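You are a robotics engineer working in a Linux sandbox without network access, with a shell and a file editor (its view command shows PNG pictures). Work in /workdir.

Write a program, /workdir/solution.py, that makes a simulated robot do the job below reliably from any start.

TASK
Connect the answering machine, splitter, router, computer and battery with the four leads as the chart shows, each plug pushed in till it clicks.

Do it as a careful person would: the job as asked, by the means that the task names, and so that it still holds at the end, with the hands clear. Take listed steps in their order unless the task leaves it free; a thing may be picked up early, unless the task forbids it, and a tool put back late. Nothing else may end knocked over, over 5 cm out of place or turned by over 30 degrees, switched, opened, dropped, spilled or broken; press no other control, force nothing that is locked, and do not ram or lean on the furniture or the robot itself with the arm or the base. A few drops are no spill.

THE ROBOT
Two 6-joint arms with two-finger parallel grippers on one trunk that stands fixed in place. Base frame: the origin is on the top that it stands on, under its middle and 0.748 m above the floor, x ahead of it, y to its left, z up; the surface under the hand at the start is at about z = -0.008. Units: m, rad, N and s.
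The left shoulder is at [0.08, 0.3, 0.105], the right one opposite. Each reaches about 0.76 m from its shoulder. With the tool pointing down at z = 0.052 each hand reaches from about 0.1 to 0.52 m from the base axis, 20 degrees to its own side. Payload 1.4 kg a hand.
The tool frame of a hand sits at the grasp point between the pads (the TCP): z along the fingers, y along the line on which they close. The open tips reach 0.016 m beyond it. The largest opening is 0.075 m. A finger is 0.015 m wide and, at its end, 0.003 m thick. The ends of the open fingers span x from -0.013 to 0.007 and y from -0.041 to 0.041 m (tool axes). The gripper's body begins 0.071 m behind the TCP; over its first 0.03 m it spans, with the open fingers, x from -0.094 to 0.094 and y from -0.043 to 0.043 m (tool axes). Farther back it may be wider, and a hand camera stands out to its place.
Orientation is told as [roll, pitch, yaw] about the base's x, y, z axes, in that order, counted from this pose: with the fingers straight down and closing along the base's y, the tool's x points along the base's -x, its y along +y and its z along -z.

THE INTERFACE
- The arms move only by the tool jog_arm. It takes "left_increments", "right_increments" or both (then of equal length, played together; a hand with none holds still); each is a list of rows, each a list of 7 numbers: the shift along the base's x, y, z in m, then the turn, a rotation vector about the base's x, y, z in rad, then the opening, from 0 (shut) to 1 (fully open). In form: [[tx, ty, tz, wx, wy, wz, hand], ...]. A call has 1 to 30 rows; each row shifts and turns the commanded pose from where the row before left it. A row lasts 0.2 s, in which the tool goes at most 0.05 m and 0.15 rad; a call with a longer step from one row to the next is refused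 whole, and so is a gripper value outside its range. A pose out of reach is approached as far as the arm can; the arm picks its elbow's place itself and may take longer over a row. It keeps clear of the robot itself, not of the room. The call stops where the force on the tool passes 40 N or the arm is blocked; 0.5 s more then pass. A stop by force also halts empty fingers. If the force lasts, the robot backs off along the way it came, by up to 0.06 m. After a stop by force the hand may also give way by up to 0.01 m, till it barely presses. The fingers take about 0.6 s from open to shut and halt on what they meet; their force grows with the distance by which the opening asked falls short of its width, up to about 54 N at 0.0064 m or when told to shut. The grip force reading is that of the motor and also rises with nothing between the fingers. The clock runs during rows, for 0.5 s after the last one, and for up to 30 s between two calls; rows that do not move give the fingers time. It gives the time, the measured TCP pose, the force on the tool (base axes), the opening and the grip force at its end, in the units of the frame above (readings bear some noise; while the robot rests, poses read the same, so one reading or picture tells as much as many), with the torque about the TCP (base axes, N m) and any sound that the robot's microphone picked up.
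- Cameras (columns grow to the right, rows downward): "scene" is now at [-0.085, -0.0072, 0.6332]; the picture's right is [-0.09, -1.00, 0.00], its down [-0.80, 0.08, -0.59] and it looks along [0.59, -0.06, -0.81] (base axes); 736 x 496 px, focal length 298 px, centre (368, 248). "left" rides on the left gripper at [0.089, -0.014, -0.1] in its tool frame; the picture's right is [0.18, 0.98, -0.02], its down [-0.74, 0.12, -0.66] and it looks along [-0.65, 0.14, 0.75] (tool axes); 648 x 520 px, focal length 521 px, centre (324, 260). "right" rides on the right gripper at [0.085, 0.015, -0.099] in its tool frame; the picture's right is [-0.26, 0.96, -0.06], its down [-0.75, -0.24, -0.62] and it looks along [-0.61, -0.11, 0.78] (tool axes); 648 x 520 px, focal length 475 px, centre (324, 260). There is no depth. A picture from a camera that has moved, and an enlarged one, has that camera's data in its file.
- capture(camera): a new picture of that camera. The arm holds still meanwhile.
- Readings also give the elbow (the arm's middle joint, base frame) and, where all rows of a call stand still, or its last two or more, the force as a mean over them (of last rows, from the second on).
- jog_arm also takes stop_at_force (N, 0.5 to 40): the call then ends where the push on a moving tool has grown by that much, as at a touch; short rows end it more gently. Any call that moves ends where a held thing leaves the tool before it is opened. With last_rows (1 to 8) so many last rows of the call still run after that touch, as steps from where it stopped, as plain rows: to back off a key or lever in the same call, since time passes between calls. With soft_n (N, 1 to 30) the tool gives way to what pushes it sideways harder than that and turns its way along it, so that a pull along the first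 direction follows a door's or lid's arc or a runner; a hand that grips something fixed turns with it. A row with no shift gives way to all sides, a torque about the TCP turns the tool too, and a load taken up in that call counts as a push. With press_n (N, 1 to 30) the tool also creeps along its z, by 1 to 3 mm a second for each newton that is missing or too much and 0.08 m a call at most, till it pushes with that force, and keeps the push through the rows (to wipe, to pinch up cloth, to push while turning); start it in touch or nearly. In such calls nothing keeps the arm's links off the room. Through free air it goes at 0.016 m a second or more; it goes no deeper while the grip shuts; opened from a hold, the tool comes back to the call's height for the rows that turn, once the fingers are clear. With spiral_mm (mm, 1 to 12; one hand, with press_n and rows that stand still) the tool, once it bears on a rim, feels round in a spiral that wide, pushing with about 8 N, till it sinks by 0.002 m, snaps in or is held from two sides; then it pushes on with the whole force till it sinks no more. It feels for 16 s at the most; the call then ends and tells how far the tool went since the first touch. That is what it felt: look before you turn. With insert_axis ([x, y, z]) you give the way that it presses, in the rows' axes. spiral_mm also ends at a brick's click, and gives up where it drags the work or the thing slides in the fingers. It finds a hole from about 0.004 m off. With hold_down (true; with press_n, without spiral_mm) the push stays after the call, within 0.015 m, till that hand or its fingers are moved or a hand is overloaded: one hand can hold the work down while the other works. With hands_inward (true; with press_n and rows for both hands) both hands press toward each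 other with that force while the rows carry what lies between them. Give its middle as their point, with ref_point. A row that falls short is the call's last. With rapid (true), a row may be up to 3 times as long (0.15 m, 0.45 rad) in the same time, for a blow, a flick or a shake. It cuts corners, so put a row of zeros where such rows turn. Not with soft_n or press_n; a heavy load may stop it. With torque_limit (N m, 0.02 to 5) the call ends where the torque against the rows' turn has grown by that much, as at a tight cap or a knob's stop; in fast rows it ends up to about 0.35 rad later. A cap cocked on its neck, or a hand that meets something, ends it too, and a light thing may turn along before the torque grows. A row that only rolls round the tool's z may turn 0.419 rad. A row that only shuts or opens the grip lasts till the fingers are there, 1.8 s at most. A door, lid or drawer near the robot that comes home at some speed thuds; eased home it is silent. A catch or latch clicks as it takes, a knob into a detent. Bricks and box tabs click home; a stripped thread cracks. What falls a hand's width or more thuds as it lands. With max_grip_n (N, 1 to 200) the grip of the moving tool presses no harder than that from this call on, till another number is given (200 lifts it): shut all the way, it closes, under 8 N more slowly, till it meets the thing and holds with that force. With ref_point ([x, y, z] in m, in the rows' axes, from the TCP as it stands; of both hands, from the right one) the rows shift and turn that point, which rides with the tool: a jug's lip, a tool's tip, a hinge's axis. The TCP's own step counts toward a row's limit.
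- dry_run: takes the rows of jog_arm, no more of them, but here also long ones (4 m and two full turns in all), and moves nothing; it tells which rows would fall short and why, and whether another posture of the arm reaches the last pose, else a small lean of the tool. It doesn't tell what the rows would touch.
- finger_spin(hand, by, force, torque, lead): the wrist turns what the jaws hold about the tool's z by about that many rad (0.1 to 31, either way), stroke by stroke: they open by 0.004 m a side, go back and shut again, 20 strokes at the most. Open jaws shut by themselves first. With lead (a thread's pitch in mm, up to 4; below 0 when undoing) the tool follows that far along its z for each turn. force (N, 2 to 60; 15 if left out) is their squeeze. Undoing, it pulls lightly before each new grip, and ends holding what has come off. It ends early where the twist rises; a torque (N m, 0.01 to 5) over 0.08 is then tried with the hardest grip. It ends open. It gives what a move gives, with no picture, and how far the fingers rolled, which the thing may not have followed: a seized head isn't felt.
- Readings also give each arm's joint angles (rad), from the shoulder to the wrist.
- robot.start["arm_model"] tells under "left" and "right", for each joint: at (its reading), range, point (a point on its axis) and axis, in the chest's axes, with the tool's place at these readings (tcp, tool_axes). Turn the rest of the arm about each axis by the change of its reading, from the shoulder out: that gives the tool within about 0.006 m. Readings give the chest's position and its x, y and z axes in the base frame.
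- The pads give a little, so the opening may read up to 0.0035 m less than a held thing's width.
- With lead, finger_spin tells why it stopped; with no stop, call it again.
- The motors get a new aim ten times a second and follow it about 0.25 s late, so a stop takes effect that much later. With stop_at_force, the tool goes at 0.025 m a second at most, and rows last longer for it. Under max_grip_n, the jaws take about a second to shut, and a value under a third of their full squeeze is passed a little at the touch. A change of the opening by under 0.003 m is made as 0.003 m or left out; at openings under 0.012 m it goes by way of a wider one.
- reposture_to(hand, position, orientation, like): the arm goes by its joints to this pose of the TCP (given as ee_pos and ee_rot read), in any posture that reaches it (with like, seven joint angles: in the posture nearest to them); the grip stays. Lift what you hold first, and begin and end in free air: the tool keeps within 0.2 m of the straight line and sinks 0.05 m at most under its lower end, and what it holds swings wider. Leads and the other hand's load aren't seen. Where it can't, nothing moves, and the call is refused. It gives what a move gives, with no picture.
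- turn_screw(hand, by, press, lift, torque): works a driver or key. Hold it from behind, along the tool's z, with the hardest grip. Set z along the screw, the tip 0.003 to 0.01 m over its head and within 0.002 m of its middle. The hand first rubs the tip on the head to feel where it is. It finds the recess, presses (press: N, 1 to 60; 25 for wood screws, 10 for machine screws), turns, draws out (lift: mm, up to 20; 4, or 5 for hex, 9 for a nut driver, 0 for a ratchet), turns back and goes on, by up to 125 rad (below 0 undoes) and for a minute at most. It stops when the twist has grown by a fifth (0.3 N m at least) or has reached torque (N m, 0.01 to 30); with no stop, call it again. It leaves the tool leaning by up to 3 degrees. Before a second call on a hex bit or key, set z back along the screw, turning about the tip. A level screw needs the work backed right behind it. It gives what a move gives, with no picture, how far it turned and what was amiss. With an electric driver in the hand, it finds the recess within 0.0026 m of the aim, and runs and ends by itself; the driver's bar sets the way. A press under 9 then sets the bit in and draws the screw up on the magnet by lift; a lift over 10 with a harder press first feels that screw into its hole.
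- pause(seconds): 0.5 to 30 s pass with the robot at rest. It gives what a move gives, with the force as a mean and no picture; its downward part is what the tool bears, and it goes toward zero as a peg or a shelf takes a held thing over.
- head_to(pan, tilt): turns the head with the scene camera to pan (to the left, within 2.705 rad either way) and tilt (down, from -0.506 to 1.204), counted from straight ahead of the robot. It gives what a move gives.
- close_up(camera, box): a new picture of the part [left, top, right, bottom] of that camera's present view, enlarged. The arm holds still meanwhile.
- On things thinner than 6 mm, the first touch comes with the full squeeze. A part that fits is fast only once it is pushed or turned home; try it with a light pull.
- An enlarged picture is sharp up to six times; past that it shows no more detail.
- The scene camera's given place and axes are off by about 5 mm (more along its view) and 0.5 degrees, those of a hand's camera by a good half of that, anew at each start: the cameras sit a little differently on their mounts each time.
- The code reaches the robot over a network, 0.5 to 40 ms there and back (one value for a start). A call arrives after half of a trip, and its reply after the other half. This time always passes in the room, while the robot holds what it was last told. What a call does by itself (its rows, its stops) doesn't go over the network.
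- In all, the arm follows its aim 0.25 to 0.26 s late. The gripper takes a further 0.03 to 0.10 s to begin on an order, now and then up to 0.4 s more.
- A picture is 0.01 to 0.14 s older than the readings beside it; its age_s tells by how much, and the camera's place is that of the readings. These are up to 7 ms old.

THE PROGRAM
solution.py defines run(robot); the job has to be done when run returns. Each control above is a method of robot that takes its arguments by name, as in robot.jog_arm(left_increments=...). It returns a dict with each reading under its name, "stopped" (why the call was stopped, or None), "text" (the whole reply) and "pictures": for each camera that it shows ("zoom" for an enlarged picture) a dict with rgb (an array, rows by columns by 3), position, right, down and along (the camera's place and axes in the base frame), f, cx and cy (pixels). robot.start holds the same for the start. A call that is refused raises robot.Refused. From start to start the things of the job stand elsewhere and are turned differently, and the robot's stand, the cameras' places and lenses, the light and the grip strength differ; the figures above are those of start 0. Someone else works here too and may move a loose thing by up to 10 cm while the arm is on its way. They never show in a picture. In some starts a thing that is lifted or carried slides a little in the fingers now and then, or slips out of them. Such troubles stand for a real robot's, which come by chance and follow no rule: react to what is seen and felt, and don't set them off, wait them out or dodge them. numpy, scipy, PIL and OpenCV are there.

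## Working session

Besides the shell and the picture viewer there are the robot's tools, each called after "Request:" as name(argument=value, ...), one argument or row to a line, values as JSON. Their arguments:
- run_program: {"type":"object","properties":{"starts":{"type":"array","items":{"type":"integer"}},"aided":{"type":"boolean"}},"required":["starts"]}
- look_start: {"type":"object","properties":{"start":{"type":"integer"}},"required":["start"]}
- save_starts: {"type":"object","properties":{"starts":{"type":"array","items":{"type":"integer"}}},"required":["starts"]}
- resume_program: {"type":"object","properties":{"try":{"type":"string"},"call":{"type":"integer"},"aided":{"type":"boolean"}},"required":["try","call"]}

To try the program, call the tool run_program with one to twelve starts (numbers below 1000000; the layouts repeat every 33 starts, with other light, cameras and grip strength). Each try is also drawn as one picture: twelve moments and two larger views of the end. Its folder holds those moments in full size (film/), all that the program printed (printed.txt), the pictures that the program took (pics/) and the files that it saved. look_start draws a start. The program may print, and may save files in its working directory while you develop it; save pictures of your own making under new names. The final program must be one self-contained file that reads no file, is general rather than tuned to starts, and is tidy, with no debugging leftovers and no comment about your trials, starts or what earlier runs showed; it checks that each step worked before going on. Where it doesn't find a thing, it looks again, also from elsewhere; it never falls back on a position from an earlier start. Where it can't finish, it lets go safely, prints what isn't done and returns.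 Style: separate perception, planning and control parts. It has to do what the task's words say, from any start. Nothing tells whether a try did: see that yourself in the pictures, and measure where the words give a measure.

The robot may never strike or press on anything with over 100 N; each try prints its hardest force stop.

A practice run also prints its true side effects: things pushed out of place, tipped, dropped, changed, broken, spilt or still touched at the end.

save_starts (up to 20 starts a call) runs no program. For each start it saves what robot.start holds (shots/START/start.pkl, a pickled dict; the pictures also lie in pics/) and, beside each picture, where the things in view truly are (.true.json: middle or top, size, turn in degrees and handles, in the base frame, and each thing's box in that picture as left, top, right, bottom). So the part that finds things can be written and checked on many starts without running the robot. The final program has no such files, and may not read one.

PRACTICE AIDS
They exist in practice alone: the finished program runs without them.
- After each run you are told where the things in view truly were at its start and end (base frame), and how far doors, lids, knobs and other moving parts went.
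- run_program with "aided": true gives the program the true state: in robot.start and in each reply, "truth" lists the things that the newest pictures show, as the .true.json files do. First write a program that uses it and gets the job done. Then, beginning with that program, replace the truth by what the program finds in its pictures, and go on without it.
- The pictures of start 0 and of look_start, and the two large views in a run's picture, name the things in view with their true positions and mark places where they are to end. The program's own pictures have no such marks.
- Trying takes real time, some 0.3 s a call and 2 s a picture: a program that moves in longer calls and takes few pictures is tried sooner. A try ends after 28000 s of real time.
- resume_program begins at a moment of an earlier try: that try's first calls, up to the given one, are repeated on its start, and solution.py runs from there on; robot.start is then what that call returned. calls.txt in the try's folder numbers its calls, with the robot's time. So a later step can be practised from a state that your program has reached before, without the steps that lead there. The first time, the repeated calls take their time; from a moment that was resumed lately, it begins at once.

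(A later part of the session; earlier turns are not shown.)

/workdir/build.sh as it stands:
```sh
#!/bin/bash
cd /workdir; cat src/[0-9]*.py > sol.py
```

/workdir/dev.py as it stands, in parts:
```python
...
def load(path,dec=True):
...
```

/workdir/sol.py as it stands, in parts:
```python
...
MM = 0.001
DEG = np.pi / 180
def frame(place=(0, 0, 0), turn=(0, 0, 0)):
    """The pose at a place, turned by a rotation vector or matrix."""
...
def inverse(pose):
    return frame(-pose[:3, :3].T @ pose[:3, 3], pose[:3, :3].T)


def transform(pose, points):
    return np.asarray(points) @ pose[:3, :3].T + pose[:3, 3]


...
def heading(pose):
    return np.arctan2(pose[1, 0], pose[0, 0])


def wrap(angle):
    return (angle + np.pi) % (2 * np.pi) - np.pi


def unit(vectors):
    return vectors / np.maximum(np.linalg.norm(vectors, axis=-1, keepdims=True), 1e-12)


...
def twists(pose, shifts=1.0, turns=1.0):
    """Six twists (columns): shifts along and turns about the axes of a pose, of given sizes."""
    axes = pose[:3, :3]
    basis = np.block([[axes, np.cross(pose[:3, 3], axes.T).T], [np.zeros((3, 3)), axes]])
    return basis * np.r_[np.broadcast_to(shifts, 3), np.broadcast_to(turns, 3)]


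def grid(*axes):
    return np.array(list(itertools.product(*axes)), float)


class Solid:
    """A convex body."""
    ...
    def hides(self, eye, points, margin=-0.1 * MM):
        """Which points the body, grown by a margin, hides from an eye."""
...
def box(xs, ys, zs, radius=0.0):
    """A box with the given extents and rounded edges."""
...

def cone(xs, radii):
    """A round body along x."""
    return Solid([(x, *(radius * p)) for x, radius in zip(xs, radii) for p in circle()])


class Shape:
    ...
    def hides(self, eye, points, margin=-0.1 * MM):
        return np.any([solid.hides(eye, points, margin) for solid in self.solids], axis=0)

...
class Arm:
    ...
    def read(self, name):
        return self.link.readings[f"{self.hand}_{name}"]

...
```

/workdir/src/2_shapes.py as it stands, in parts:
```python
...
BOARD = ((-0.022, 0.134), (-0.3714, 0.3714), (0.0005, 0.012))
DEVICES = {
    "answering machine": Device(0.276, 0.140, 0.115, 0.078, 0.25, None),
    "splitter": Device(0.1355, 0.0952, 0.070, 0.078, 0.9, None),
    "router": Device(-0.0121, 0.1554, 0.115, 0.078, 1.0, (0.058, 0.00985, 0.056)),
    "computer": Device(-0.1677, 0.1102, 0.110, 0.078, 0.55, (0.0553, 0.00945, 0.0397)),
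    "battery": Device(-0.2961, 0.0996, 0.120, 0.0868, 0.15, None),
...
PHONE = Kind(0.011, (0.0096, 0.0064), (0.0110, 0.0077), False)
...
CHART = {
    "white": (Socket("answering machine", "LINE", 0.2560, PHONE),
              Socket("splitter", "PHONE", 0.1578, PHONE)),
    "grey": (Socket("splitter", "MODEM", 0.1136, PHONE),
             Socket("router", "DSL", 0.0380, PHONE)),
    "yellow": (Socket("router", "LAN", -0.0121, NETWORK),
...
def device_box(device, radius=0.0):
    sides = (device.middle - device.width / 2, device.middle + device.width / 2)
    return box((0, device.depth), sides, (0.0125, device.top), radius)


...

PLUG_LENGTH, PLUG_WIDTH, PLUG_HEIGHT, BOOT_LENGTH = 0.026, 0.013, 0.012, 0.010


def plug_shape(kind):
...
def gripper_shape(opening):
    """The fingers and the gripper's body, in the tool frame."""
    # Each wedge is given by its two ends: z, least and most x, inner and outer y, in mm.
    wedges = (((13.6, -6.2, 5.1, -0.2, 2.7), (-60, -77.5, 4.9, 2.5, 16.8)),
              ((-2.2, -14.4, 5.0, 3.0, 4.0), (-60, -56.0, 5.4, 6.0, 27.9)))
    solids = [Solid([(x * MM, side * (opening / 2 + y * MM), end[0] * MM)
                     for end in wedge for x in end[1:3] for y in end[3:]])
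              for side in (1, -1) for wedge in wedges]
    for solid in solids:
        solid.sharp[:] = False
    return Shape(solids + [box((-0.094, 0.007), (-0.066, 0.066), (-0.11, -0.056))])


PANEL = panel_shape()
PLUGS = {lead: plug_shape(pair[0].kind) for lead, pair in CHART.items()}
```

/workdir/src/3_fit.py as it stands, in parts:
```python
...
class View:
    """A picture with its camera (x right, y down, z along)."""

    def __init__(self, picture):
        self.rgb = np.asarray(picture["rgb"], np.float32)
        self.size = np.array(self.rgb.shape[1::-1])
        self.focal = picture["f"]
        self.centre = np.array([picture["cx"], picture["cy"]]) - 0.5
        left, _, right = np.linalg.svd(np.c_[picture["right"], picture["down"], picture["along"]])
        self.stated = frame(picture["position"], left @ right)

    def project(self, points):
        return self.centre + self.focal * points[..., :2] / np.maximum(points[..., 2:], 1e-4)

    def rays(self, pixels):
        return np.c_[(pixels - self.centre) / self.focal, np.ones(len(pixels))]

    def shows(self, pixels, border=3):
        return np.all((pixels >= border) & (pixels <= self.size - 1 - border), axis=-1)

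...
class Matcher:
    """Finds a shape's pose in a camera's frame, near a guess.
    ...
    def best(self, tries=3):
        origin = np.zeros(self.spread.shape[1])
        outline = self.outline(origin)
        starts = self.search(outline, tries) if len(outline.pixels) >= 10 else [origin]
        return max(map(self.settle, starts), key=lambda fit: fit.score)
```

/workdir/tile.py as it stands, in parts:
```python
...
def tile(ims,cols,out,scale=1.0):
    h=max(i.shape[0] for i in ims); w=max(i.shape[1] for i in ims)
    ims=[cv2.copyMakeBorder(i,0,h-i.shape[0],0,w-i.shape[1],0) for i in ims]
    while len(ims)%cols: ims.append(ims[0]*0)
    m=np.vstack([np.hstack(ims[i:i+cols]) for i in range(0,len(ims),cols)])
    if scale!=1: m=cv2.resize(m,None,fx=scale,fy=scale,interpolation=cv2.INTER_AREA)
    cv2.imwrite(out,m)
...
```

View /workdir/tmp/t.png

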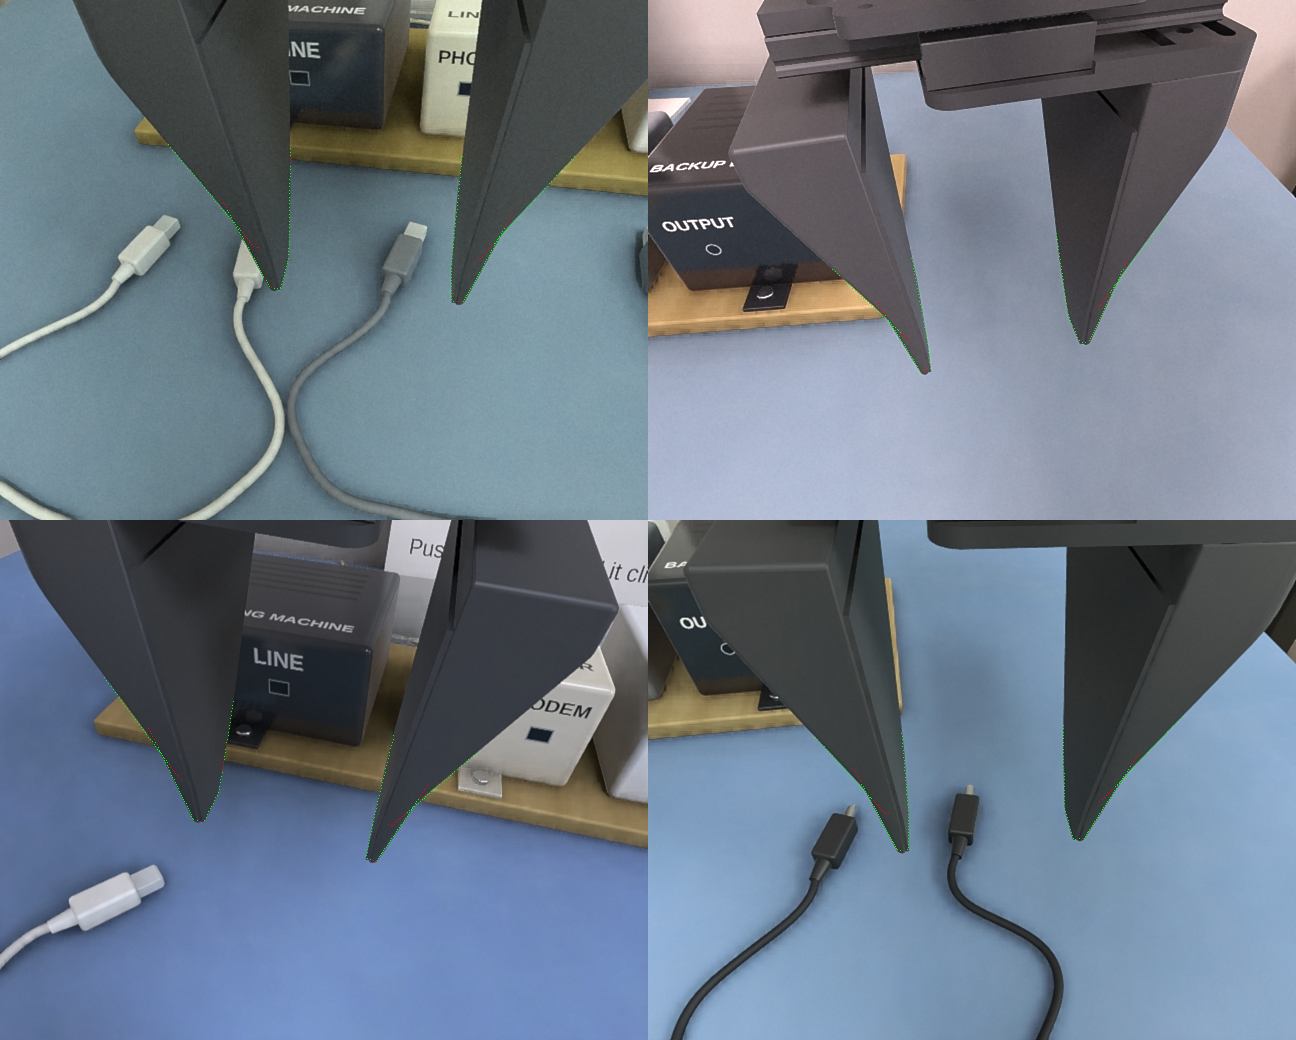

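```bash
cd /workdir && python3 - <<'E'
import re
s=open('src/2_shapes.py').read()
s=s.replace('''(((13.6, -6.2, 5.1, -0.2, 2.7), (-60, -77.5, 4.9, 2.5, 16.8)),
              ((-2.2, -14.4, 5.0, 3.0, 4.0), (-60, -56.0, 5.4, 6.0, 27.9)))''','''(((13.6, -6.0, 5.3, -0.2, 2.7), (-60, -79.8, 3.9, 2.5, 16.8)),
              ((-2.2, -14.6, 5.0, 3.0, 4.0), (-60, -57.8, 4.4, 6.0, 27.9)))''')
open('src/2_shapes.py','w').write(s)
s=open('src/3_fit.py').read()
s=s.replace('''    def __init__(self, picture):
        self.rgb = np.asarray(picture["rgb"], np.float32)
        self.size = np.array(self.rgb.shape[1::-1])
        self.focal = picture["f"]
        self.centre = np.array([picture["cx"], picture["cy"]]) - 0.5
        left, _, right = np.linalg.svd(np.c_[picture["right"], picture["down"], picture["along"]])
        self.stated = frame(picture["position"], left @ right)
''','''    def __init__(self, rgb, focal, centre, stated):
        self.rgb, self.focal, self.centre, self.stated = rgb, focal, centre, stated
        self.size = np.array(rgb.shape[1::-1])
        self.lens = np.c_[np.eye(3, 2) * focal, [*centre, 1]]

    @classmethod
    def of(cls, picture):
        left, _, right = np.linalg.svd(np.c_[picture["right"], picture["down"], picture["along"]])
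        return cls(np.asarray(picture["rgb"], np.float32), picture["f"],
                   np.array([picture["cx"], picture["cy"]]) - 0.5,
                   frame(picture["position"], left @ right))

    def around(self, pixel, reach):
        left, top = np.clip(pixel - reach, 0, self.size - 2 * reach).astype(int)
        return View(self.rgb[top:top + 2 * reach, left:left + 2 * reach], self.focal,
                    self.centre - (left, top), self.stated)
''')
open('src/3_fit.py','w').write(s)
s=open('src/4_scene.py').read()
s+='''def find_head(view, guess):
    """The head camera's pose in the panel frame, near a guess; or None."""
    panel = inverse(guess)
    fit = Matcher(view, PANEL, panel, twists(panel, 0.008, (0.01, 0.01, 0.02))).best()
    return inverse(fit.pose) if fit.support > 0.45 else None


BRIGHTNESS = {"white": -0.12, "grey": -0.62, "black": -1.45}
NEUTRAL_HUE = np.array([-0.07, -0.01])
Plug = namedtuple("Plug", "lead pose quality survey")


class Survey:
    """The table, redrawn from the head's pictures as if it looked straight down."""

    def __init__(self, views, head, extent, pixel, covers=()):
        """`covers` are balls, as (middle, radius), that stand in the way."""
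        (near, far), (right, left) = extent
        self.eye, self.pixel = head[:3, 3], pixel
        size = int((left - right) / pixel), int((far - near) / pixel)
        self.view = View(np.zeros((*size[::-1], 3), np.float32), self.eye[2] / pixel,
                         np.array([left - self.eye[1], far - self.eye[0]]) / pixel,
                         frame(self.eye, -np.eye(3)[[1, 0, 2]]))
        self.to_camera = inverse(self.view.stated)
        unbend = head[:3, :3].T @ self.view.stated[:3, :3] @ np.linalg.inv(self.view.lens)
        for view in views:
            cv2.warpPerspective(view.rgb, view.lens @ unbend, size, self.view.rgb,
                                cv2.INTER_LINEAR | cv2.WARP_INVERSE_MAP, cv2.BORDER_TRANSPARENT)
        in_sight = np.uint8(self.view.rgb.any(axis=2))
        for middle, radius in covers:
            self.paint(in_sight, middle + radius * BALL, 0)
        self.in_sight = in_sight > 0

    def pixels(self, points):
        return self.view.project(transform(self.to_camera, points))

    def places(self, pixels, height):
        """The points at a height that show at some pixels."""
        return transform(self.view.stated, self.view.rays(pixels) * (self.eye[2] - height))

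    def at(self, image, points):
        pixels = np.clip(np.rint(self.pixels(points)), 0, self.view.size - 1).astype(int)
        return image[pixels[..., 1], pixels[..., 0]]

    def paint(self, image, corners, value):
        outline = np.int32(np.clip(self.pixels(corners), -2e4, 2e4).round())
        cv2.fillConvexPoly(image, cv2.convexHull(outline), value)

    def wider_than(self, mask, width):
        disc = cv2.getStructuringElement(cv2.MORPH_ELLIPSE, [int(width / self.pixel) | 1] * 2)
        return cv2.morphologyEx(np.uint8(mask), cv2.MORPH_OPEN, disc) > 0

    @cached_property
    def tones(self):
        """Logarithmic brightness, warmth and greenness, against the router's white top."""
        mix = np.float32([[1 / 3, 1 / 3, 1 / 3], [1, 0, -1], [-0.5, 1, -0.5]])
        tones = np.log(cv2.GaussianBlur(self.view.rgb, (0, 0), 1.0) + 8) @ mix.T
        router = DEVICES["router"]
        top = grid((0.008, 0.045), router.middle + np.linspace(-0.06, 0.06, 30), [router.top])
        white = self.at(tones, top)
        return tones - np.median(white[white[:, 0] >= np.percentile(white[:, 0], 60)], axis=0)

    @cached_property
    def table_tone(self):
        front = grid(np.linspace(-0.2, -0.04, 12), np.linspace(-0.35, 0.35, 40), [0])
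        return np.median(self.at(self.tones, front[self.at(self.in_sight, front)]), axis=0)

    @cached_property
    def bare(self):
        """Where the table itself shows."""
        hue = self.table_tone[1:] - NEUTRAL_HUE
        return self.in_sight & ((self.tones[..., 1:] - NEUTRAL_HUE) @ hue > 0.45 * hue @ hue)

    def table(self):
        """The space over the table's top."""
        alike = np.linalg.norm(self.tones[..., 1:] - self.table_tone[1:], axis=2) < 0.13
        parts, _ = ndimage.label(self.wider_than(alike & self.in_sight, 0.02))
        front = grid(np.linspace(-0.3, 0.1, 20), np.linspace(-0.5, 0.5, 50), [0])
        top = np.isin(parts, self.at(parts, front)) & (parts > 0)
        rim = self.places(cv2.convexHull(cv2.findNonZero(np.uint8(top)))[:, 0], 0.0)
        return Solid(np.r_[rim - (0, 0, 1), rim + (0, 0, 1)])

    @cached_property
    def colours(self):
        """Where each lead's colour shows."""
        brightness, warmth = self.tones[..., 0], self.tones[..., 1]
        window = [int(0.09 / self.pixel)] * 2
        light = (cv2.blur(np.float32(self.bare * (brightness - self.table_tone[0])), window)
                 / (cv2.blur(np.float32(self.bare), window) + 0.1))
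        nearest = np.argmin([np.abs(brightness - light - b) for b in BRIGHTNESS.values()], axis=0)
        neutral = self.in_sight & ~self.bare & (warmth < 0.25)
        colours = {lead: neutral & (nearest == k) for k, lead in enumerate(BRIGHTNESS)}
        board = np.zeros(warmth.shape, np.uint8)
        self.paint(board, box(*BOARD).corners - (0.002, 0, 0), 1)
        ledge = self.at(warmth, grid([-0.015], np.linspace(*BOARD[1], 100), [BOARD[2][1]]))
        return colours | {"yellow": self.in_sight & (warmth > np.where(
            board, np.median(ledge) + 0.2, 0.6))}

    @cached_property
    def clutter(self):
        """Where something other than the table shows."""
        return self.wider_than(~self.bare, 0.003)

    def likeness(self, lead, pose, shifts):
        """How much the colours look like a plug at a pose, for each of some shifts."""
        kind, shape, colours = CHART[lead][0].kind, PLUGS[lead], self.colours
        eye = transform(inverse(pose), self.eye)
        near = grid(np.arange(-0.034, 0.024, 0.003), np.arange(-0.018, 0.019, 0.003), [0])
        rim = near[shape.hides(eye, near, 4.5 * MM) & ~shape.hides(eye, near, 1.5 * MM)]
        top = grid(np.linspace(-0.024, -0.002, 9), (-0.004, 0, 0.004), [PLUG_HEIGHT / 2])
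        boot = grid(np.linspace(-0.040, -0.029, 6), [0], [0.002])
        nose = grid(np.linspace(0.004, kind.length - MM, 4), np.linspace(-0.3, 0.3, 3)
                    * kind.nose[0], [kind.nose[1] / 2])

        def share(image, points):
            return self.at(image, transform(pose, points) + shifts[:, None]).mean(axis=1)

        tip = share(colours["white"], nose) + (kind is not PHONE) * share(colours["grey"], nose)
        return (0.35 * share(colours[lead], top) + 0.15 * share(colours[lead], boot) + 0.2 * tip
                + 0.3 * (1 - 1.5 * share(colours[lead], rim)))

    def guesses(self, lead):
        """Poses at which the lead's colour has a plug's form, with their likeness."""
        free = np.uint8(self.colours[lead] & ~self.wider_than(self.colours[lead], 0.035))
        for device in DEVICES.values():
            self.paint(free, device_box(device).corners, 0)
        blobs, _ = ndimage.label(cv2.GaussianBlur(np.float32(free), (0, 0), 0.003 / self.pixel)
                                 > 0.78)
        for label, window in enumerate(ndimage.find_objects(blobs), 1):
            pixels = 2 * np.argwhere(blobs[window][::2, ::2] == label) + [w.start for w in window]
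            if not 4 < len(pixels) < 1500:
                continue
            middles = self.places(pixels[:, ::-1], PLUG_HEIGHT)
            poses = [frame(middles[0], (0, 0, yaw)) @ frame((PLUG_LENGTH / 2, 0, -PLUG_HEIGHT / 2))
                     for yaw in np.arange(0, 360, 12) * DEG]
            worth = np.array([self.likeness(lead, pose, middles - middles[0]) for pose in poses])
            while worth.max() > 0.6:
                turn, place = np.unravel_index(worth.argmax(), worth.shape)
                yield frame(middles[place] - middles[0]) @ poses[turn], worth.max()
                worth[:, np.linalg.norm(middles - middles[place], axis=1) < 0.012] = 0

    def loose_plugs(self, lead):
        for pose, likeness in sorted(self.guesses(lead), key=lambda guess: -guess[1])[:5]:
            guess = self.to_camera @ pose
            spread = twists(guess @ PLUG_MIDDLE, (1.5 * MM, 1.5 * MM, 0.3 * MM), (0.1, 0.03, 0.1))
            view = self.view.around(self.pixels(pose[:3, 3]), int(0.055 / self.pixel))
            fit = Matcher(view, PLUGS[lead], guess, spread, spacing=1.5).best()
            yield Plug(lead, self.view.stated @ fit.pose, (likeness,fit.support), self)


'''
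open('src/4_scene.py','w').write(s)
s=open('src/1_geometry.py').read()
s=s.replace('''def cone(xs''','''BALL = unit(grid(*[(-1, 0, 1)] * 3))


def cone(xs''')
open('src/1_geometry.py','w').write(s)
s=open('src/2_shapes.py').read()
s=s.replace('''0.026, 0.013, 0.012, 0.010
''','''0.026, 0.013, 0.012, 0.010
PLUG_MIDDLE = frame((-PLUG_LENGTH / 2, 0, 0))
''')
open('src/2_shapes.py','w').write(s)
E
./build.sh; cat > tmp/det.py <<'E'
import sys; sys.path.insert(0,'/workdir')
from sol import *; import pickle,time,viz
from tile import tile
D=pickle.load(open('tmp/mos.pkl','rb')); ims=[]
for s,(sc,F,zs,T) in D.items():
    t0=time.time(); v=View.of(sc); S=Survey([v]+[View.of(z) for z in zs],inverse(F),((-.42,.07),(-.6,.6)),.0007)
    B=inverse(v.stated@F); o=f'{s}: '
    for l in CHART:
        tr=[B@frame(t['centre'],(0,0,(t['yaw']+90)*DEG))@frame((.013,0,0)) for t in T if t['name'].startswith(l) and 'plug' in t['name']]
        o+=f' {l[0].upper()}{len(tr)}'
        for p in S.loose_plugs(l):
            e=min([(np.linalg.norm((g-p.pose)[:2,3]),wrap(heading(g)-heading(p.pose))/DEG) for g in tr]+[(1,0)])
            o+=f' {p.quality[0]*100:.0f}/{p.quality[1]*100:.0f}'+(f'({e[1]:.0f})' if e[0]<.015 else 'X')
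    print(o,round(time.time()-t0,1))
    im=np.full(S.view.rgb.shape,(160,80,0),'u1'); im[~S.bare]=(0,0,160)
    for l,c in dict(white=255,grey=128,black=0,yellow=(0,255,255)).items(): im[S.colours[l]]=c
    ims.append(im)
tile([ims[i] for i in (0,3,6,7,11,12)],2,'tmp/t.png',.5)
E
python3 tmp/det.py
```

```text
1:  W2 100/88(-0) 100/85(-1) 89/48X 87/45X 85/21X G2 100/72(-2) 100/73(-1) 90/27X 89/21X 88/28X Y2 100/87(-1) 98/88(-2) 79/43X 77/42X B2 95/83(-1) 87/15X 86/83(-1) 85/9X 85/30X 3.5
12:  W1 96/92(-0) 84/25X 80/43X 80/50X 80/19X G2 100/84(-0) 100/64(24) 92/24X 91/29X 89/32X Y2 100/87(-0) 98/88X 78/43X 74/34X B2 98/87X 95/26X 94/40X 90/28X 88/44X 3.9
2:  W2 100/88(-0) 96/90(-1) 91/58(2) 90/17X 88/15X G2 100/80(-1) 99/81(-0) 93/20X 91/19X 89/15X Y2 100/88(-1) 98/86(0) 79/29X 77/38X B2 98/88(-1) 95/83(-0) 90/24X 89/30X 88/43X 3.9
21:  W2 100/85(-0) 100/87(-1) 92/50(7) 91/61(-0) 78/51(-179) G2 100/81(-1) 100/78(-1) 78/58X 78/47X 74/42X Y2 100/86(-3) 96/83(-1) 75/47(-2) 71/38X 62/42(-7) B2 98/82(0) 90/84(-2) 86/21X 85/29X 84/25X 2.4
22:  W2 99/88(-1) 87/41(-10) 86/41X 85/24X 84/19X G2 100/86(0) 97/87(0) 91/24X 86/17X 83/15X Y2 100/84(-0) 98/87(0) 79/21X 77/44X B2 95/22X 92/84(-0) 89/4X 88/31X 87/10X 3.2
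23:  W2 100/87(0) 100/88(-0) 91/53(-1) 86/52(0) 86/29X G2 100/58(-2) 100/72(-1) 93/30X 89/25X 83/10X Y2 100/88(-1) 98/85(-1) 75/27X 74/27X B2 100/79(-0) 92/72(-1) 91/33X 87/28X 86/20X 3.1
25:  W1 100/87(0) 83/46X 83/30X 81/29X 79/57X G2 100/87(1) 96/74(1) 90/26X 90/22X 86/29X Y2 97/86(-0) 96/85(-0) 79/36X 76/54(-1) B2 97/85(0) 92/77(-1) 87/29X 86/13X 86/40X 3.1
26:  W2 100/90(0) 96/85(1) 90/57(-1) 85/53(1) 83/38X G2 98/51(2) 93/80(-1) 88/22X 81/29X 79/24X Y2 100/86(0) 98/82(-0) 81/38X 77/43X B2 92/83(0) 91/25X 86/25X 86/3X 85/8X 2.7
32:  W2 100/89(0) 98/88(0) 85/50X 85/62X 85/44X G2 98/84(-0) 94/82(-1) 93/30X 87/15X 84/31X Y2 100/90(-1) 100/88(-0) 78/33X 76/46X B2 95/82(-1) 93/84(-1) 90/29X 86/34X 85/34X 3.0
6:  W2 100/84(1) 96/89(0) 85/51(-4) 84/60X 82/23X G2 100/84(0) 98/63(2) 91/28X 89/21X 89/26X Y2 100/85(1) 99/85(-0) 78/32X 74/39X B2 96/81(0) 92/85(0) 89/44X 88/37X 86/11X 3.3
9:  W1 98/87(-0) 82/46(-2) 76/41(-169) 72/34X 69/30X G2 100/71(1) 100/89(1) 90/20X 85/32X 79/9X Y2 100/87(0) 96/81(1) 77/37X 72/41X B2 98/84(1) 94/28X 91/37X 90/8X 89/13X 3.6
7:  W2 100/86(-0) 100/87(-0) 87/52X 86/53X 85/32X G2 95/77(2) 93/71(2) 86/35X 80/30X 77/54X Y2 100/81X 100/77X 75/46X 74/34X B2 100/78X 99/84X 84/13X 83/35X 83/28X 2.0
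8:  W2 100/85(0) 91/65X 87/60(-3) 87/35X 80/23X G2 100/81(-0) 95/80(1) 91/22X 82/36X 79/28X Y2 100/82(0) 100/86(-0) 79/32X 74/40X B2 100/82(1) 100/85(0) 86/23X 83/41X 82/25X 2.1
0:  W2 100/90(0) 99/90(-0) 92/55X 89/49X 88/46X G2 100/74(-0) 99/77(-1) 90/35X 82/34X 82/19X Y2 100/87(-1) 100/91(-0) 79/34X 75/42X B2 100/82(0) 96/80(0) 95/45X 87/26X 87/29X 3.6
```

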